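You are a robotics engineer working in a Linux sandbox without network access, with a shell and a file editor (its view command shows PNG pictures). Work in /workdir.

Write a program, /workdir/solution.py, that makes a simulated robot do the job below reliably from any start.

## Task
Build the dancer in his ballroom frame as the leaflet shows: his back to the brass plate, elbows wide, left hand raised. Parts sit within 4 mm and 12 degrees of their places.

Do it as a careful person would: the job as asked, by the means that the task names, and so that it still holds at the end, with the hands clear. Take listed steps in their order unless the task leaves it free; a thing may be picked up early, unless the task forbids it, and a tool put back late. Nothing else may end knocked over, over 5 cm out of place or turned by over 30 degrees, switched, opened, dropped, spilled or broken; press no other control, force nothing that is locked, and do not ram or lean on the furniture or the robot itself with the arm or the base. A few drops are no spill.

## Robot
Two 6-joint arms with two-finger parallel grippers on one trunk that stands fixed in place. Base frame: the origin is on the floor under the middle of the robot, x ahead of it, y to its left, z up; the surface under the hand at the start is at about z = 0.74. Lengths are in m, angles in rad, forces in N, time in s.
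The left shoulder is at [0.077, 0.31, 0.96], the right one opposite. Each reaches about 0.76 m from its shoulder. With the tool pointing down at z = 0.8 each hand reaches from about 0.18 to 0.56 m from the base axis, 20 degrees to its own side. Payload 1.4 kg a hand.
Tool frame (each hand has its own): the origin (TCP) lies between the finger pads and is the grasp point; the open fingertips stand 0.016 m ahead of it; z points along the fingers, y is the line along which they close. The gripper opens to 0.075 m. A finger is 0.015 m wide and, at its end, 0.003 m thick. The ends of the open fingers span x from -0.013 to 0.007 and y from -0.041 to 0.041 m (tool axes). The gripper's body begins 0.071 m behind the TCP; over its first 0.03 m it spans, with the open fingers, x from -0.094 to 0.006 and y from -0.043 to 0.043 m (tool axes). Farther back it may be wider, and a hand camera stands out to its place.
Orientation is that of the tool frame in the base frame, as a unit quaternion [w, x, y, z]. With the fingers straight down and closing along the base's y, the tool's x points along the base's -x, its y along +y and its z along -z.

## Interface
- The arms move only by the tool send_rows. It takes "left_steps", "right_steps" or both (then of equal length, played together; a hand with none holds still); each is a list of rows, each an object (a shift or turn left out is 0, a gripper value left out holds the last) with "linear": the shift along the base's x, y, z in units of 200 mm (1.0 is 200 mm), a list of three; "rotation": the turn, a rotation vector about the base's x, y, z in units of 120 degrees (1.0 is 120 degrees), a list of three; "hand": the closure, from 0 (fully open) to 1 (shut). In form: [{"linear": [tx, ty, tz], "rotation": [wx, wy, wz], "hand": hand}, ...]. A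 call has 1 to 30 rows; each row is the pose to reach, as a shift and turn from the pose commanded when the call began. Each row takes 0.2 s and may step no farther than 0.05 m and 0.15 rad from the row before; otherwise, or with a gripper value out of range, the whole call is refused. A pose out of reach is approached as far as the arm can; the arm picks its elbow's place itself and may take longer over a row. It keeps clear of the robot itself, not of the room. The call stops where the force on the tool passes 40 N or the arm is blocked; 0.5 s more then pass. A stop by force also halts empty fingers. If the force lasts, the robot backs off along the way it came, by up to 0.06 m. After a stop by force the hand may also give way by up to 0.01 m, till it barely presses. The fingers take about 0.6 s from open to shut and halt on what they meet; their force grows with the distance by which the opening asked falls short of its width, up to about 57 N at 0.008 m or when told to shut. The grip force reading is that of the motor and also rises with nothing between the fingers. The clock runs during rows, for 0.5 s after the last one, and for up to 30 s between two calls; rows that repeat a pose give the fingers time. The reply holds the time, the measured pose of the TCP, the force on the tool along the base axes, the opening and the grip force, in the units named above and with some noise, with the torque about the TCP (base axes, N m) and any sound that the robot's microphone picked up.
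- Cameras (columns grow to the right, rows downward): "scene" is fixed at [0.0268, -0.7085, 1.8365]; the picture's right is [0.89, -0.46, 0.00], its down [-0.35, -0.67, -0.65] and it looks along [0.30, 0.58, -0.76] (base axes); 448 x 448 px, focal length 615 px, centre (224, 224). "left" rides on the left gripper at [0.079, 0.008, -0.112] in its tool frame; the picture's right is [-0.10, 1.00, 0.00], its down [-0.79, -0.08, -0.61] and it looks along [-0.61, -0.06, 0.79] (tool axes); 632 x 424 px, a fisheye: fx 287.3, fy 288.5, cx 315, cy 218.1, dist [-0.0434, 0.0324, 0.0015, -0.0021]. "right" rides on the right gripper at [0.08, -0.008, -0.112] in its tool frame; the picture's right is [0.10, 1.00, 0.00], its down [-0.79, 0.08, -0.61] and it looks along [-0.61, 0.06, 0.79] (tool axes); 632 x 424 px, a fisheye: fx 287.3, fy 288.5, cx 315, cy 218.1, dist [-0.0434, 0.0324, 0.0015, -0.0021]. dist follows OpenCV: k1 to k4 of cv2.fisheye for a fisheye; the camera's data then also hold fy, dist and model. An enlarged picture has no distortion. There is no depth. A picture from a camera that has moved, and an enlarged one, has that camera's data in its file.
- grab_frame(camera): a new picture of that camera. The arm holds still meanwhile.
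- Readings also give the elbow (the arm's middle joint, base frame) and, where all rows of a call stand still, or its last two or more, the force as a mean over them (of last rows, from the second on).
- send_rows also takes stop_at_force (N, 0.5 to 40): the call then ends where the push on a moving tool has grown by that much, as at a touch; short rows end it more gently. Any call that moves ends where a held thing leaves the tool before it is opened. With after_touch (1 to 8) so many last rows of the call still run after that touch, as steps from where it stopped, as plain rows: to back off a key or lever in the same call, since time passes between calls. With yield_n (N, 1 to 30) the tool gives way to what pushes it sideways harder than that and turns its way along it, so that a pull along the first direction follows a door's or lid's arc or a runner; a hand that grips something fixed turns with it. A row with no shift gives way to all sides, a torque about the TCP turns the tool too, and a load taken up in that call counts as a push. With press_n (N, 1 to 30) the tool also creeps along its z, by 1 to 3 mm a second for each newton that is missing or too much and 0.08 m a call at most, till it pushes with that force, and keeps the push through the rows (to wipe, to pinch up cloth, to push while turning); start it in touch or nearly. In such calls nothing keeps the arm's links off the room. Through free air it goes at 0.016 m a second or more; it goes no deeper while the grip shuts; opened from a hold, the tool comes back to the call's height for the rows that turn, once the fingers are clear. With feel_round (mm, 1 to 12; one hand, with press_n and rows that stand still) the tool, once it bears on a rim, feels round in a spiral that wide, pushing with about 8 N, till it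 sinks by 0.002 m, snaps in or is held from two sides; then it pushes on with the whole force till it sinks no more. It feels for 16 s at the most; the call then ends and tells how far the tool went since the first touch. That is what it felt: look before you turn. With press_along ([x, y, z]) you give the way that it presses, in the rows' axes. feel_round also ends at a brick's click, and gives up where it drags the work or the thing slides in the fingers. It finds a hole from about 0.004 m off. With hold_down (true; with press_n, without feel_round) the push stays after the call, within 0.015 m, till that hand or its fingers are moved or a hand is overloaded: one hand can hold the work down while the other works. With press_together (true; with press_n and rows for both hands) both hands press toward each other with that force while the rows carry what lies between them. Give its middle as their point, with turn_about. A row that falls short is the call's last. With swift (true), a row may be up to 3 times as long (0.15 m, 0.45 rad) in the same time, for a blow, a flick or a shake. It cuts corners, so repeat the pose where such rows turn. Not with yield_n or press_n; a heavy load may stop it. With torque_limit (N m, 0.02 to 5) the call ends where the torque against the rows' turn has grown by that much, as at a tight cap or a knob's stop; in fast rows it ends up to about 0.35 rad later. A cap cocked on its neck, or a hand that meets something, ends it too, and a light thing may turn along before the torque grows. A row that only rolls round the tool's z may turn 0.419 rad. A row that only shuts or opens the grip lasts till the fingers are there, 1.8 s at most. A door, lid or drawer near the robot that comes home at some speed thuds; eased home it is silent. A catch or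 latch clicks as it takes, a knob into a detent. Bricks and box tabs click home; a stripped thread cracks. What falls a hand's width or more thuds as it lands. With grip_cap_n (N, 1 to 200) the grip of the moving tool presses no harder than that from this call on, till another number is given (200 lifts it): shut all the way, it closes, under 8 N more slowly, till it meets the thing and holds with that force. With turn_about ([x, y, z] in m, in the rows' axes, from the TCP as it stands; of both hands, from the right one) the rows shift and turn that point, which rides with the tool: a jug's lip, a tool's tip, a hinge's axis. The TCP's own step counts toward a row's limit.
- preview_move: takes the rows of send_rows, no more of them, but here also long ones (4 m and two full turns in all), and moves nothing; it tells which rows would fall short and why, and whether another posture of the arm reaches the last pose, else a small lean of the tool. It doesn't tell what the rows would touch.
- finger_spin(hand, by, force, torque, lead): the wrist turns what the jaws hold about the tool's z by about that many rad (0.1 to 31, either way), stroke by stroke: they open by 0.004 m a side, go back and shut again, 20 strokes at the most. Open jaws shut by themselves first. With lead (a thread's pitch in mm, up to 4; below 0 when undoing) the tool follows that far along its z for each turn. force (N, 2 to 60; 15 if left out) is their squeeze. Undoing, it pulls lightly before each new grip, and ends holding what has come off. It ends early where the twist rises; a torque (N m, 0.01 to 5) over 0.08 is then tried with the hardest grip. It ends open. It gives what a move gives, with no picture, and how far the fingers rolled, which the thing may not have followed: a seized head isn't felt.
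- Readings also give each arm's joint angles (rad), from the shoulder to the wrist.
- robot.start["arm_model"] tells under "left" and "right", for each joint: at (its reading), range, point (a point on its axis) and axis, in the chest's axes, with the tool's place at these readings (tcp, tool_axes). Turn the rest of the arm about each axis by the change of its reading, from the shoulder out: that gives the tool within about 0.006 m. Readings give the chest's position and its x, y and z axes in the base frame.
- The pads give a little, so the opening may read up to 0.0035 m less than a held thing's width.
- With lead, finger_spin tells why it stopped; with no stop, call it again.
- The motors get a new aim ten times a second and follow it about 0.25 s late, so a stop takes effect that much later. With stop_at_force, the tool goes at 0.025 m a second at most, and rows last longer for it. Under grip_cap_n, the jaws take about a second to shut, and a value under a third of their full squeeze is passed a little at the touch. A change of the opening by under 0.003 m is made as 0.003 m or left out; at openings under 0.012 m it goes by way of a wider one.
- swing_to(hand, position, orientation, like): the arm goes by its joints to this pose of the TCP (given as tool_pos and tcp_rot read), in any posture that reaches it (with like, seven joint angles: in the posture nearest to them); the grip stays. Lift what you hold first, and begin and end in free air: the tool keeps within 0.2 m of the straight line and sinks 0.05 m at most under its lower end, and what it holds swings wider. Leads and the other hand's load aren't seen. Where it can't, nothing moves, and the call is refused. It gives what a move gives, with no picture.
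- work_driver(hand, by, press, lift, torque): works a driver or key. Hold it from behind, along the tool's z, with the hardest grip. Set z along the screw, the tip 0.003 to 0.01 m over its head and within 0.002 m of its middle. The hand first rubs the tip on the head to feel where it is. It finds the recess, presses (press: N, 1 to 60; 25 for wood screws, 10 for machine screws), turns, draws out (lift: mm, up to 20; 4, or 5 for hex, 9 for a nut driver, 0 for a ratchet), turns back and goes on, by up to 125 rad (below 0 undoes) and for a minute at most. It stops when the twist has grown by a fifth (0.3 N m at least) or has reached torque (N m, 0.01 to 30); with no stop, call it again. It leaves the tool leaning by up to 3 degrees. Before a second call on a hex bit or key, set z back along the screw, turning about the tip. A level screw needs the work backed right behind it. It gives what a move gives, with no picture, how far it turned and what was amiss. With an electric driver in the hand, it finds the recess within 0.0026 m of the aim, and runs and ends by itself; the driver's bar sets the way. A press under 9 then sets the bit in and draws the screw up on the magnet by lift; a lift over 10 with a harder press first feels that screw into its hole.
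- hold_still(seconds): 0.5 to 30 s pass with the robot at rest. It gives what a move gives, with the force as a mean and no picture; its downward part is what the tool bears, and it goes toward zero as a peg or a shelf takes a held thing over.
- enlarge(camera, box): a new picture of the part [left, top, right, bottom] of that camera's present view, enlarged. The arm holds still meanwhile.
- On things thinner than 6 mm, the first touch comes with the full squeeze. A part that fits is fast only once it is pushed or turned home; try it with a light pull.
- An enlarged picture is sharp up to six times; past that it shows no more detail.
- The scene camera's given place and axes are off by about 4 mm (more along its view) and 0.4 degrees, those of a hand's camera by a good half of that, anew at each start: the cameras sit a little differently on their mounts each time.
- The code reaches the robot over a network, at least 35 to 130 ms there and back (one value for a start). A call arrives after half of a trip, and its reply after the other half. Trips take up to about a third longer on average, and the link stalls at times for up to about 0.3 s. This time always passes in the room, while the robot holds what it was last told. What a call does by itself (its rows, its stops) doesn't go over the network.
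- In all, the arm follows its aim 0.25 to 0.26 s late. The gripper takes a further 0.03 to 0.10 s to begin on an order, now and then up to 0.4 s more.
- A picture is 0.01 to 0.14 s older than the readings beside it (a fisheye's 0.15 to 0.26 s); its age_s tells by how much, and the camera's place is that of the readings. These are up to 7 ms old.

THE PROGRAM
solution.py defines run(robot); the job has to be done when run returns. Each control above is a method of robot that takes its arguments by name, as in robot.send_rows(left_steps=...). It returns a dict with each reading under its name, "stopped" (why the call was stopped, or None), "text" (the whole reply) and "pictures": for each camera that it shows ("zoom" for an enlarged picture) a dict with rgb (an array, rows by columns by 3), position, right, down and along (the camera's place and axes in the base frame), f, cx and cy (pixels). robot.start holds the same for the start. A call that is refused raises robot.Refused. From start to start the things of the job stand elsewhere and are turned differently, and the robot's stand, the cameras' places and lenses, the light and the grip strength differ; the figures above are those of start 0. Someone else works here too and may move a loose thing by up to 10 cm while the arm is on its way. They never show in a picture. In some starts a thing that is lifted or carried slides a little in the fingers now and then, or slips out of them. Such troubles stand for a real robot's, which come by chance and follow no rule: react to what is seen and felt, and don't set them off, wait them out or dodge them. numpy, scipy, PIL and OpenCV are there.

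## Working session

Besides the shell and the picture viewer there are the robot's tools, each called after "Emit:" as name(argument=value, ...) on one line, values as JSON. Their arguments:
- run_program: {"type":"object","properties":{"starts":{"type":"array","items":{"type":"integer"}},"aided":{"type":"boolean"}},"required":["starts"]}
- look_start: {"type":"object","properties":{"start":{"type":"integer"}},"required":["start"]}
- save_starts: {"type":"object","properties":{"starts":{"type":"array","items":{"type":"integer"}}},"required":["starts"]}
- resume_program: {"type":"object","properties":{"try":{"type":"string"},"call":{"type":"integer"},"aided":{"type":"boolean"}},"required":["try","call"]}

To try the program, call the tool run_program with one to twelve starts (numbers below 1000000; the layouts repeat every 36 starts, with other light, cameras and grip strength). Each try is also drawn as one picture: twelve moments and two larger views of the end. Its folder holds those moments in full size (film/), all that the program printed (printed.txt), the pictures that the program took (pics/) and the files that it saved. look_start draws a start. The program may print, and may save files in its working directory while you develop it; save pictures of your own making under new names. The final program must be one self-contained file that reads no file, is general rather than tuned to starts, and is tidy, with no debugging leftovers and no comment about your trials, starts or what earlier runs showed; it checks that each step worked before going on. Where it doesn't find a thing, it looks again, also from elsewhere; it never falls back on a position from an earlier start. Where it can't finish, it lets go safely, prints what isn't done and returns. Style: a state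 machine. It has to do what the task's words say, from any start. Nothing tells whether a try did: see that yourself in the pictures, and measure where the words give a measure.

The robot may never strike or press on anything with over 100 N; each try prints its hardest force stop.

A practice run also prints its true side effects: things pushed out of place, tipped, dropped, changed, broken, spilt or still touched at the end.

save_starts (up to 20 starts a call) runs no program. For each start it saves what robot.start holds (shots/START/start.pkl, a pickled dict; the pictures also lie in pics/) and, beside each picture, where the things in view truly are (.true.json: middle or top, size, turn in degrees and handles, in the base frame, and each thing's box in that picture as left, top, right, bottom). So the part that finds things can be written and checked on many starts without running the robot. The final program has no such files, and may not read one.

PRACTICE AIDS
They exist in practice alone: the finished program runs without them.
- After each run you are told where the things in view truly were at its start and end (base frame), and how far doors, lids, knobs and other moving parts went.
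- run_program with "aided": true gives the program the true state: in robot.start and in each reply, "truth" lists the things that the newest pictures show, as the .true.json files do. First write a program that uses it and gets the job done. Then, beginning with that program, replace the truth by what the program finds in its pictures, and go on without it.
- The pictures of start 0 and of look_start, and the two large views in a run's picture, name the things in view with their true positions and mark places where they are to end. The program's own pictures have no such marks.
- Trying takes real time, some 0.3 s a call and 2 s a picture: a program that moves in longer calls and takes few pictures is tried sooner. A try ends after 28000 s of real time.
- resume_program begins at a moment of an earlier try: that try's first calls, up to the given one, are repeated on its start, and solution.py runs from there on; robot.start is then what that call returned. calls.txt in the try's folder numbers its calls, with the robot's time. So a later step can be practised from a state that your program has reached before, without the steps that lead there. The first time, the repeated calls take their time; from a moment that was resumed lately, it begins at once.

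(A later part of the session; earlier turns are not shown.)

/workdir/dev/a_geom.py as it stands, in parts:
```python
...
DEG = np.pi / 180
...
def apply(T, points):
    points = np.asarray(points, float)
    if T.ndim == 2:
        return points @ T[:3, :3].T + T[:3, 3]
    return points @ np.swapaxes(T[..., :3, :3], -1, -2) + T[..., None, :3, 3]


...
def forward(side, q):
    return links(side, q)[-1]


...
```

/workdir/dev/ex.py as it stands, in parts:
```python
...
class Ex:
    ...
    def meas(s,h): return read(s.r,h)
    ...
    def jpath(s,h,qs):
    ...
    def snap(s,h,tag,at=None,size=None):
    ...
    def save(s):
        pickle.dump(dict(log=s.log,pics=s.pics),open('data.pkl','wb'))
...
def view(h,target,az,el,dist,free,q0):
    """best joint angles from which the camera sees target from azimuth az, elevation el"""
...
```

Emit:
run_program(starts=[0,11,17,12])

```text
start 0: the program ran to its end; ended at 119 s after 84 calls; force stops 0; side effects: none; picture: runs/005_start0/film.png
truly, at the start (base frame, m): figure plinth middle [0.384, 0.175, 0.822], turned -106.0 degrees; toy shoe middle [0.278, 0.451, 0.753], turned -116.0 degrees; toy shoe middle [0.339, 0.007, 0.755], turned -5.0 degrees; pelvis block middle [0.54, 0.38, 0.785], turned -90.0 degrees; chest block middle [0.54, -0.025, 0.795], turned -90.0 degrees; waist ring middle [0.368, 0.556, 0.751], turned 71.0 degrees; waist ring middle [0.277, -0.161, 0.751], turned -46.0 degrees; left scapula middle [0.44, 0.348, 0.754], turned -11.0 degrees; right scapula middle [0.457, -0.018, 0.775], turned -90.0 degrees; upper arm middle [0.388, 0.392, 0.757], turned 90.0 degrees; upper arm middle [0.388, -0.027, 0.757], turned -90.0 degrees; raised forearm middle [0.459,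 0.464, 0.777], turned -169.0 degrees; level forearm middle [0.352, -0.214, 0.749], turned -6.0 degrees; raised hand middle [0.459, 0.541, 0.766], turned 88.0 degrees; level hand middle [0.422, -0.187, 0.758], turned 45.0 degrees; neck ring middle [0.377, 0.463, 0.753], turned -58.0 degrees
truly, at the end (base frame, m): figure plinth middle [0.384, 0.175, 0.822], turned -106.0 degrees; toy shoe middle [0.278, 0.451, 0.753], turned -116.0 degrees; toy shoe middle [0.339, 0.007, 0.755], turned -5.0 degrees; pelvis block middle [0.54, 0.38, 0.785], turned -90.0 degrees; chest block middle [0.54, -0.025, 0.795], turned -90.0 degrees; waist ring middle [0.368, 0.556, 0.751], turned 71.0 degrees; waist ring middle [0.277, -0.161, 0.751], turned -46.0 degrees; left scapula middle [0.44, 0.348, 0.754], turned -11.0 degrees; right scapula middle [0.457, -0.018, 0.775], turned -90.0 degrees; upper arm middle [0.388, 0.392, 0.757], turned 90.0 degrees; upper arm middle [0.388, -0.027, 0.757], turned -90.0 degrees; raised forearm middle [0.459, 0.464, 0.777], turned -169.0 degrees; level forearm middle [0.352, -0.214, 0.749], turned -6.0 degrees; raised hand middle [0.459, 0.541, 0.766], turned 88.0 degrees; level hand middle [0.422, -0.187, 0.758], turned 45.0 degrees; neck ring middle [0.377, 0.463, 0.753], turned -58.0 degrees
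begin 1798300817.5393872
{'left': 6, 'right': 25}
end 1798300998.3869212 180.8475353717804

start 11: the program ran to its end; ended at 125 s after 91 calls; force stops 0; side effects: none; picture: runs/005_start11/film.png
truly, at the start (base frame, m): figure plinth middle [0.477, 0.169, 0.822], turned -156.0 degrees; toy shoe middle [0.371, 0.37, 0.755], turned -90.0 degrees; toy shoe middle [0.387, -0.023, 0.755], turned 159.0 degrees; pelvis block middle [0.638, 0.416, 0.782], turned -54.0 degrees; chest block middle [0.599, -0.035, 0.795], turned 38.0 degrees; waist ring middle [0.351, 0.487, 0.753], turned 77.0 degrees; waist ring middle [0.417, -0.11, 0.753], turned 175.0 degrees; left scapula middle [0.467, 0.281, 0.746], turned -171.0 degrees; right scapula middle [0.509, 0.064, 0.746], turned -14.0 degrees; upper arm middle [0.438, 0.393, 0.757], turned 90.0 degrees; upper arm middle [0.438, -0.027, 0.757], turned -90.0 degrees; raised forearm middle [0.483, 0.555, 0.769], turned -57.0 degrees; level forearm middle [0.524, -0.169, 0.757], turned -157.0 degrees; raised hand middle [0.53, 0.501, 0.766], turned 132.0 degrees; level hand middle [0.327, -0.198, 0.751], turned -7.0 degrees; neck ring middle [0.534, 0.457, 0.753], turned -122.0 degrees
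truly, at the end (base frame, m): figure plinth middle [0.477, 0.169, 0.822], turned -156.0 degrees; toy shoe middle [0.371, 0.37, 0.755], turned -90.0 degrees; toy shoe middle [0.387, -0.023, 0.755], turned 159.0 degrees; pelvis block middle [0.638, 0.416, 0.782], turned -54.0 degrees; chest block middle [0.599, -0.035, 0.795], turned 38.0 degrees; waist ring middle [0.351, 0.487, 0.753], turned 77.0 degrees; waist ring middle [0.417, -0.11, 0.753], turned 175.0 degrees; left scapula middle [0.467, 0.281, 0.746], turned -171.0 degrees; right scapula middle [0.509, 0.064, 0.746], turned -14.0 degrees; upper arm middle [0.438, 0.393, 0.757], turned 90.0 degrees; upper arm middle [0.438, -0.027, 0.757], turned -90.0 degrees; raised forearm middle [0.483, 0.555, 0.769], turned -57.0 degrees; level forearm middle [0.524, -0.169, 0.757], turned -157.0 degrees; raised hand middle [0.53, 0.501, 0.766], turned 132.0 degrees; level hand middle [0.327, -0.198, 0.751], turned -7.0 degrees; neck ring middle [0.534, 0.457, 0.753], turned -122.0 degrees
begin 1798300819.248198
{'left': 25, 'right': 10}
end 1798301003.8654876 184.61729049682617

start 17: the program ran to its end; ended at 12 s after 10 calls; force stops 0; side effects: none; picture: runs/005_start17/film.png
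truly, at the start (base frame, m): figure plinth middle [0.351, 0.141, 0.822], turned 50.0 degrees; toy shoe middle [0.244, 0.323, 0.747], turned 89.0 degrees; toy shoe middle [0.211, 0.033, 0.753], turned 16.0 degrees; pelvis block middle [0.425, 0.314, 0.78], turned -5.0 degrees; chest block middle [0.555, -0.008, 0.757], turned 95.0 degrees; waist ring middle [0.266, 0.522, 0.753], turned 83.0 degrees; waist ring middle [0.363, -0.182, 0.753], turned -69.0 degrees; left scapula middle [0.341, 0.316, 0.745], turned -109.0 degrees; right scapula middle [0.357, -0.018, 0.775], turned -90.0 degrees; upper arm middle [0.288, 0.392, 0.757], turned 90.0 degrees; upper arm middle [0.288, -0.027, 0.757], turned -90.0 degrees; raised forearm middle [0.176, 0.601, 0.749], turned 20.0 degrees; level forearm middle [0.345, -0.102, 0.757], turned 1.0 degrees; raised hand middle [0.255, 0.582, 0.758], turned -70.0 degrees; level hand middle [0.186, -0.217, 0.751], turned -167.0 degrees; neck ring middle [0.349, 0.532, 0.753], turned -19.0 degrees
truly, at the end (base frame, m): figure plinth middle [0.351, 0.141, 0.822], turned 50.0 degrees; toy shoe middle [0.244, 0.323, 0.747], turned 89.0 degrees; toy shoe middle [0.211, 0.033, 0.753], turned 16.0 degrees; pelvis block middle [0.425, 0.314, 0.78], turned -5.0 degrees; chest block middle [0.555, -0.008, 0.757], turned 95.0 degrees; waist ring middle [0.266, 0.522, 0.753], turned 83.0 degrees; waist ring middle [0.363, -0.182, 0.753], turned -69.0 degrees; left scapula middle [0.341, 0.316, 0.745], turned -109.0 degrees; right scapula middle [0.357, -0.018, 0.775], turned -90.0 degrees; upper arm middle [0.288, 0.392, 0.757], turned 90.0 degrees; upper arm middle [0.288, -0.027, 0.757], turned -90.0 degrees; raised forearm middle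 [0.176, 0.601, 0.749], turned 20.0 degrees; level forearm middle [0.345, -0.102, 0.757], turned 1.0 degrees; raised hand middle [0.255, 0.582, 0.758], turned -70.0 degrees; level hand middle [0.186, -0.217, 0.751], turned -167.0 degrees; neck ring middle [0.349, 0.532, 0.753], turned -19.0 degrees
begin 1798300819.9882927
{'left': 2, 'right': 2}
end 1798300840.8060098 20.817717790603638

start 12: the program ran to its end; ended at 33 s after 23 calls; force stops 0; side effects: none; picture: runs/005_start12/film.png
truly, at the start (base frame, m): figure plinth middle [0.415, 0.2, 0.822], turned 119.0 degrees; toy shoe middle [0.581, 0.521, 0.752], turned -179.0 degrees; toy shoe middle [0.298, -0.032, 0.755], turned -47.0 degrees; pelvis block middle [0.563, 0.364, 0.785], turned 7.0 degrees; chest block middle [0.535, -0.025, 0.795], turned -90.0 degrees; waist ring middle [0.385, 0.471, 0.753], turned 38.0 degrees; waist ring middle [0.325, -0.214, 0.745], turned -135.0 degrees; left scapula middle [0.457, 0.378, 0.775], turned -90.0 degrees; right scapula middle [0.433, -0.004, 0.766], turned -144.0 degrees; upper arm middle [0.388, 0.392, 0.757], turned 90.0 degrees; upper arm middle [0.383, -0.027, 0.757], turned -90.0 degrees; raised forearm middle [0.465, 0.589, 0.769], turned 48.0 degrees; level forearm middle [0.599, -0.151, 0.75], turned 117.0 degrees; raised hand middle [0.376, 0.543, 0.766], turned -54.0 degrees; level hand middle [0.302, -0.099, 0.759], turned 165.0 degrees; neck ring middle [0.465, 0.539, 0.753], turned 64.0 degrees
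truly, at the end (base frame, m): figure plinth middle [0.415, 0.2, 0.822], turned 119.0 degrees; toy shoe middle [0.581, 0.521, 0.752], turned -179.0 degrees; toy shoe middle [0.298, -0.032, 0.755], turned -47.0 degrees; pelvis block middle [0.563, 0.364, 0.785], turned 7.0 degrees; chest block middle [0.535, -0.025, 0.795], turned -90.0 degrees; waist ring middle [0.385, 0.471, 0.753], turned 38.0 degrees; waist ring middle [0.325, -0.214, 0.745], turned -135.0 degrees; left scapula middle [0.457, 0.378, 0.775], turned -90.0 degrees; right scapula middle [0.433, -0.004, 0.766], turned -144.0 degrees; upper arm middle [0.388, 0.392, 0.757], turned 90.0 degrees; upper arm middle [0.383, -0.027, 0.757], turned -90.0 degrees; raised forearm middle [0.465, 0.589, 0.769], turned 48.0 degrees; level forearm middle [0.599, -0.151, 0.75], turned 117.0 degrees; raised hand middle [0.376, 0.543, 0.766], turned -54.0 degrees; level hand middle [0.302, -0.099, 0.759], turned 165.0 degrees; neck ring middle [0.465, 0.539, 0.753], turned 64.0 degrees
begin 1798300821.4666057
{'left': 3, 'right': 6}
end 1798300869.3227484 47.85614371299744
```

```bash
cd /workdir/dev; cat > sheet.py <<'EOF'
import pickle,sys,cv2,numpy as np
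def sheet(ims,out,cols=4,size=470,labels=None):
    rows=(len(ims)+cols-1)//cols;S=np.zeros((rows*size,cols*size,3),np.uint8)
    for i,im in enumerate(ims):
        k=size/max(im.shape[:2]);im=cv2.resize(im,None,fx=k,fy=k,interpolation=cv2.INTER_AREA if k<1 else cv2.INTER_CUBIC)[:size,:size].copy()
        if labels: cv2.putText(im,str(labels[i]),(3,14),0,0.5,(255,255,0),1,cv2.LINE_AA)
        S[i//cols*size:i//cols*size+im.shape[0],i%cols*size:i%cols*size+im.shape[1]]=im
    cv2.imwrite(out,S[...,::-1])
if __name__=='__main__':
    P=pickle.load(open(sys.argv[1],'rb'))['pics'];I=[i for i,p in enumerate(P) if 'full' not in p['tag']]
    sheet([P[i]['rgb'] for i in I],sys.argv[2],6,320,[f"{i} {P[i]['tag']}" for i in I])
EOF
python3 sheet.py ../runs/005_start0/data.pkl /tmp/a.png; python3 sheet.py ../runs/005_start11/data.pkl /tmp/b.png
```

```text
(no output)
```

View /tmp/a.png

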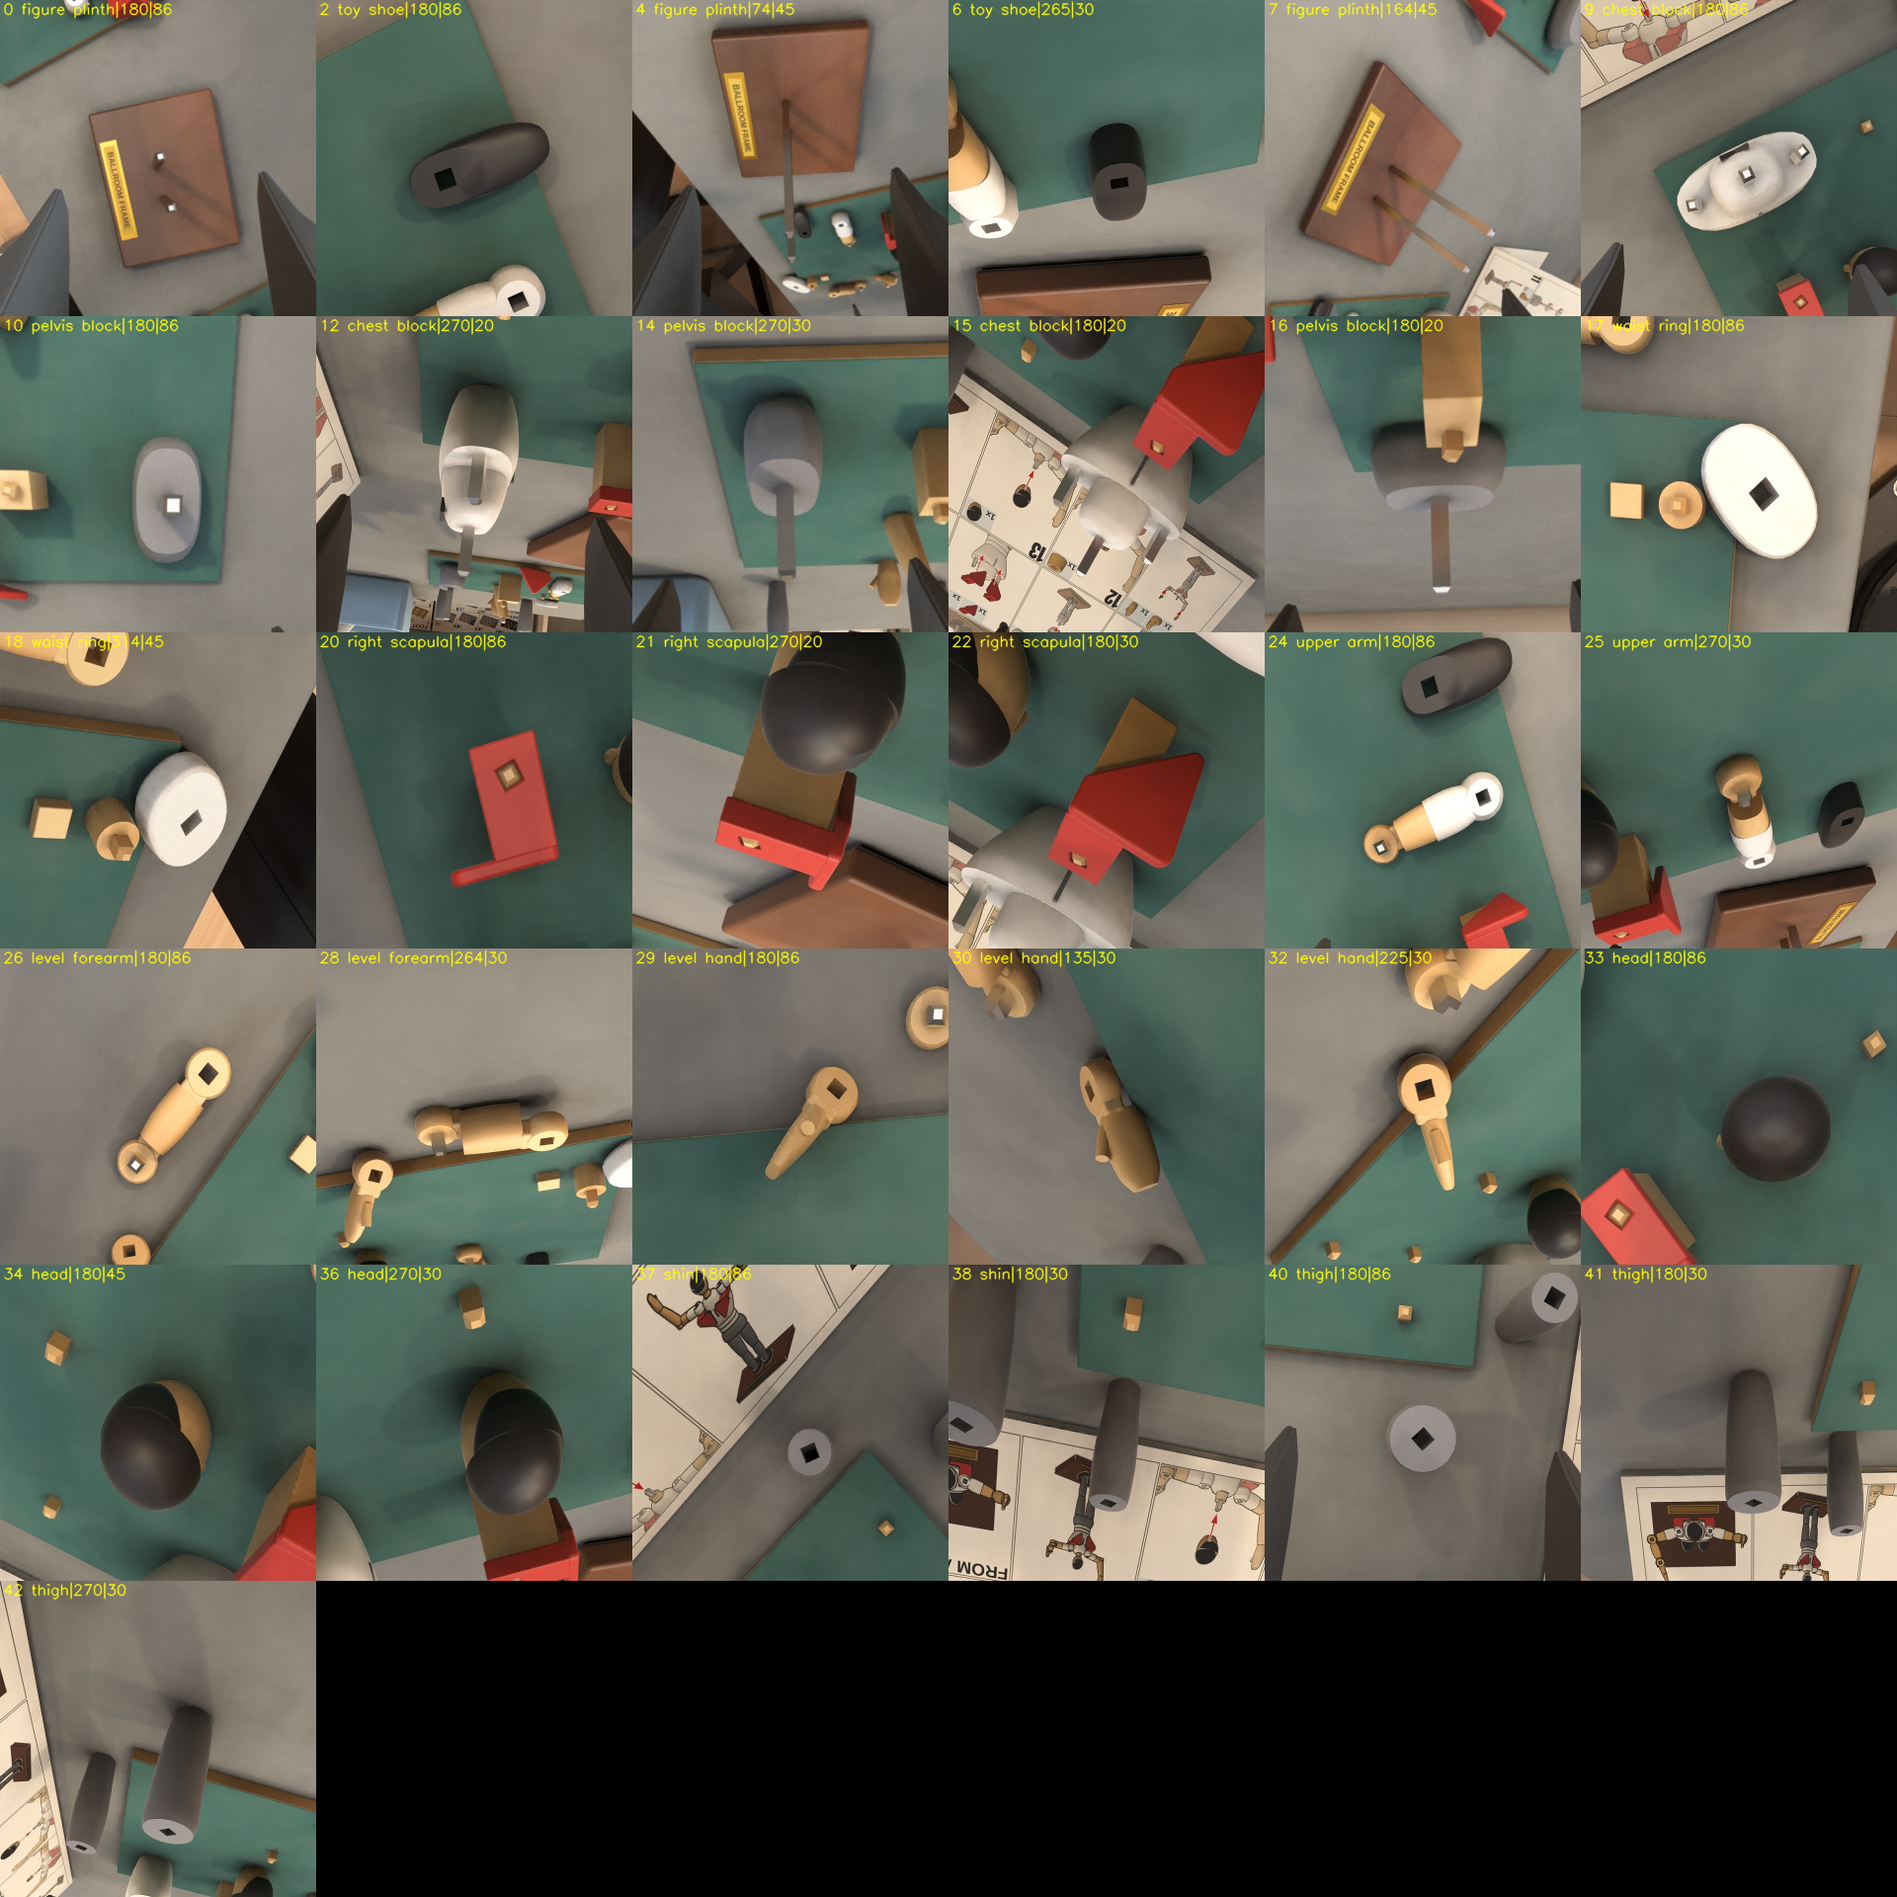

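View /tmp/b.png

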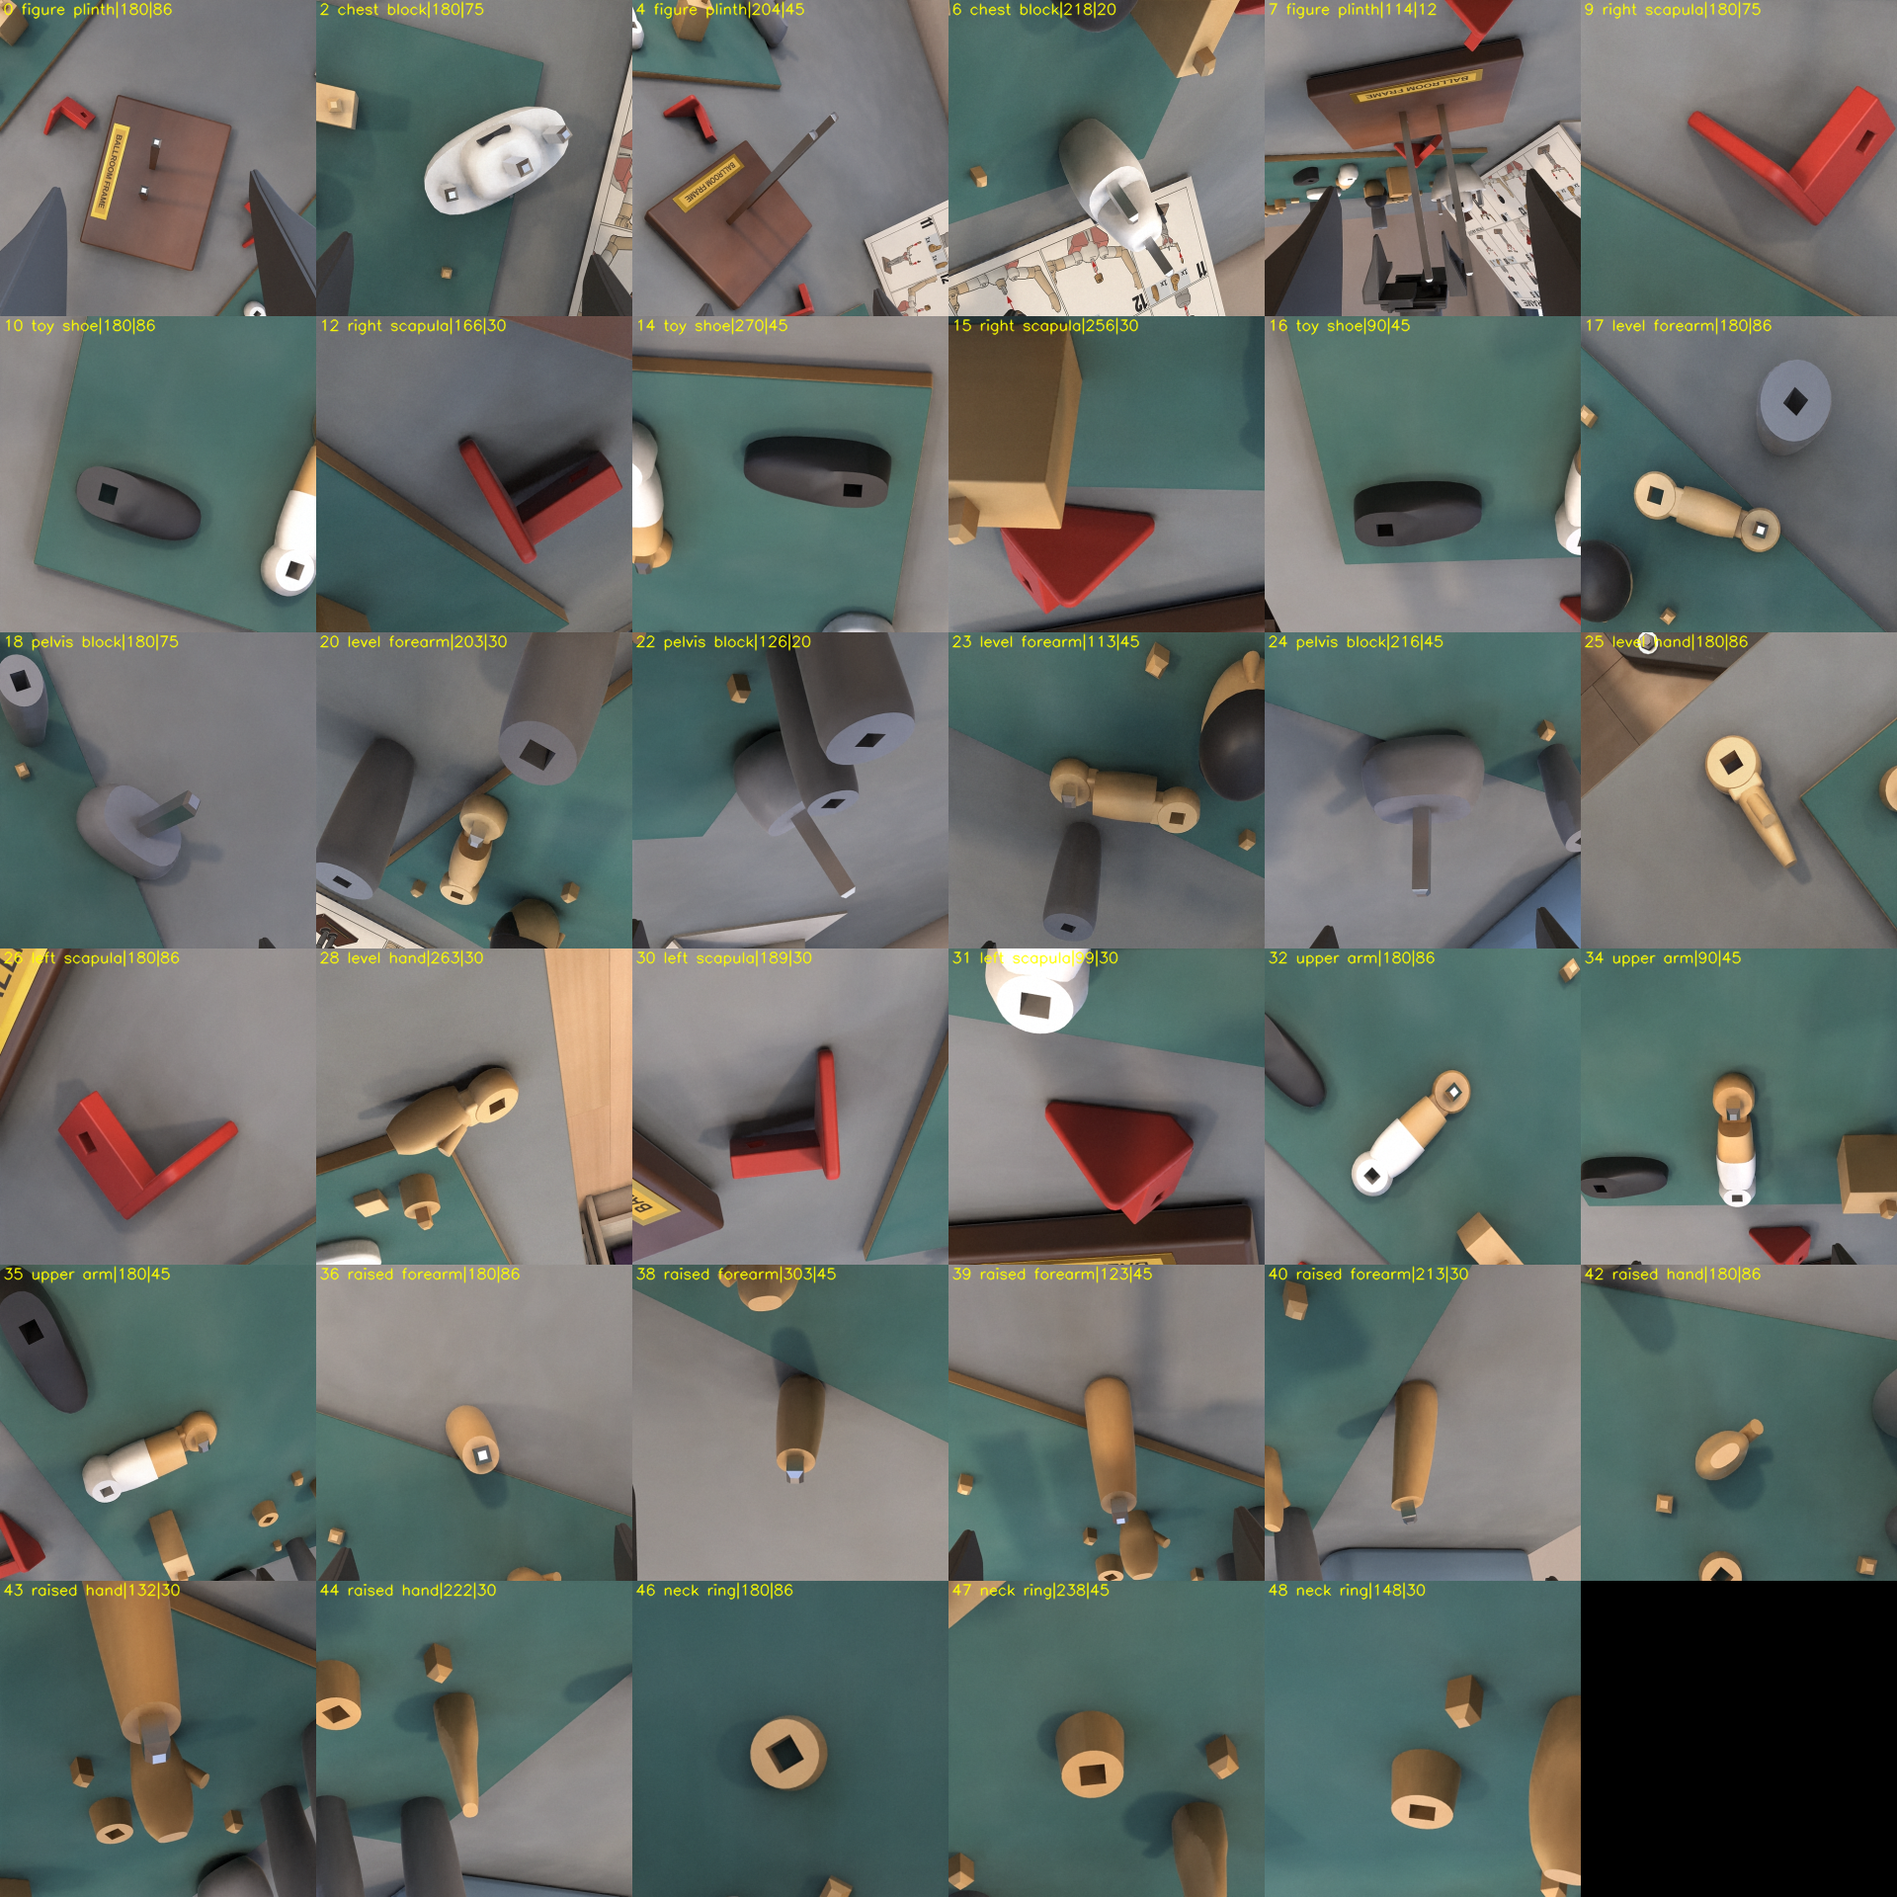

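```bash
cd /workdir; cat > solution.py <<'EOF'
import sys,os;sys.path.insert(0,'/workdir/dev')
from ex import *
def run(robot):
    e=Ex(robot)
    def free(P): return (P[...,2]>0.87)&(P[...,0]<0.62)&((P[...,0]>0.2)|(P[...,2]>1.0))
    def go(**qs): e.rows({h:e.jpath(h,[np.array(q,float)]) for h,q in qs.items()})
    # leaflet
    c=np.array([0.72,-0.10,0.85])
    q=view('right',c,175*DEG,30*DEG,[.34,.38,.42],free,e.q('right'));print(q)
    go(right=q);e.snap('right','leaf|full')
    for y in (0.03,-0.05,-0.13,-0.21):
        for x,z in ((0.675,0.775),(0.715,0.845),(0.755,0.915)):
            e.snap('right','leaf',np.array([x,y,z]),0.12)
    go(right=[0,0,0,1.2,0,0],left=[0,0,0,1.2,0,0])
    for o in (0.0,0.3,0.6,0.75,1.0):
        e.rows({'right':[e.cmd['right']]*2,'left':[e.cmd['left']]*2},hand=o)
        e.snap('right',f'open{o}|full');e.snap('right',f'open{o}',apply(e.meas('right'),[0,0,0]),0.1)
    e.rows({'right':[e.cmd['right']]*2,'left':[e.cmd['left']]*2},hand=0.3)
    # right gripper seen by the left camera
    for qr in ([.5,0,0,0.0,0,0],[.5,0,0,0,0,1.57],[.5,0,0,0,0,-1.57],[.5,0,0,0,0,.8],[.5,0,0,0,0,-.8],[.2,-.2,0,0.2,1.2,0],[.2,-.2,0,0.2,1.2,1.57]):
        T=forward('right',qr);c=apply(T,[-0.02,0,-0.08])
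        def fr(P): return (P[...,2]>0.96)&(P[...,0]>0.2)&(P[...,1]>0.1)
        ql=view('left',c,120*DEG,-5*DEG,[.36,.42],fr,e.q('left'));print(ql)
        go(right=qr,**({} if ql is None else {'left':ql}))
        e.snap('left','grip',c,0.3);e.snap('scene','grip',c,0.3);e.snap('left','grip2',apply(T,[-0.02,0,-0.03]),0.15)
    e.save()
EOF
```

```text
(no output)
```

Emit:
run_program(starts=[12])

```text
start 12: the program ran to its end; ended at 38 s after 61 calls; force stops 0; side effects: none; picture: runs/006_start12/film.png
truly, at the start (base frame, m): figure plinth middle [0.415, 0.2, 0.822], turned 119.0 degrees; toy shoe middle [0.581, 0.521, 0.752], turned -179.0 degrees; toy shoe middle [0.298, -0.032, 0.755], turned -47.0 degrees; pelvis block middle [0.563, 0.364, 0.785], turned 7.0 degrees; chest block middle [0.535, -0.025, 0.795], turned -90.0 degrees; waist ring middle [0.385, 0.471, 0.753], turned 38.0 degrees; waist ring middle [0.325, -0.214, 0.745], turned -135.0 degrees; left scapula middle [0.457, 0.378, 0.775], turned -90.0 degrees; right scapula middle [0.433, -0.004, 0.766], turned -144.0 degrees; upper arm middle [0.388, 0.392, 0.757], turned 90.0 degrees; upper arm middle [0.383, -0.027, 0.757], turned -90.0 degrees; raised forearm middle [0.465, 0.589, 0.769], turned 48.0 degrees; level forearm middle [0.599, -0.151, 0.75], turned 117.0 degrees; raised hand middle [0.376, 0.543, 0.766], turned -54.0 degrees; level hand middle [0.302, -0.099, 0.759], turned 165.0 degrees; neck ring middle [0.465, 0.539, 0.753], turned 64.0 degrees
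truly, at the end (base frame, m): figure plinth middle [0.415, 0.2, 0.822], turned 119.0 degrees; toy shoe middle [0.581, 0.521, 0.752], turned -179.0 degrees; toy shoe middle [0.298, -0.032, 0.755], turned -47.0 degrees; pelvis block middle [0.563, 0.364, 0.785], turned 7.0 degrees; chest block middle [0.535, -0.025, 0.795], turned -90.0 degrees; waist ring middle [0.385, 0.471, 0.753], turned 38.0 degrees; waist ring middle [0.325, -0.214, 0.745], turned -135.0 degrees; left scapula middle [0.457, 0.378, 0.775], turned -90.0 degrees; right scapula middle [0.433, -0.004, 0.766], turned -144.0 degrees; upper arm middle [0.388, 0.392, 0.757], turned 90.0 degrees; upper arm middle [0.383, -0.027, 0.757], turned -90.0 degrees; raised forearm middle [0.465, 0.589, 0.769], turned 48.0 degrees; level forearm middle [0.599, -0.151, 0.75], turned 117.0 degrees; raised hand middle [0.376, 0.543, 0.766], turned -54.0 degrees; level hand middle [0.302, -0.099, 0.759], turned 165.0 degrees; neck ring middle [0.465, 0.539, 0.753], turned 64.0 degrees
[ 0.36154156  0.61645641 -0.3994544   0.76755579 -0.05910915  0.8147931 ]
[-0.01031744 -0.20227588  0.10328304  0.22248675 -1.23621997 -0.98582515]
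[-0.03394726  0.08490839 -0.42308936  1.29637775 -1.43523825 -0.33383748]
None
[ 0.00169742 -0.14198364  0.04003012  0.4276977  -1.38914145 -0.95590702]
None
None
None
```

```bash
cd /workdir/dev; python3 -c "
from sheet import *
P=pickle.load(open('../runs/006_start12/data.pkl','rb'))['pics']
I=[i for i,p in enumerate(P) if 'leaf' in p['tag']][1:]
sheet([P[i]['rgb'][::-1,::-1] for i in I],'/tmp/a.png',4,480,I)
I=[i for i,p in enumerate(P) if 'grip' in p['tag']]
sheet([P[i]['rgb'] for i in I],'/tmp/b.png',6,320,I)
"
```

```text
(no output)
```

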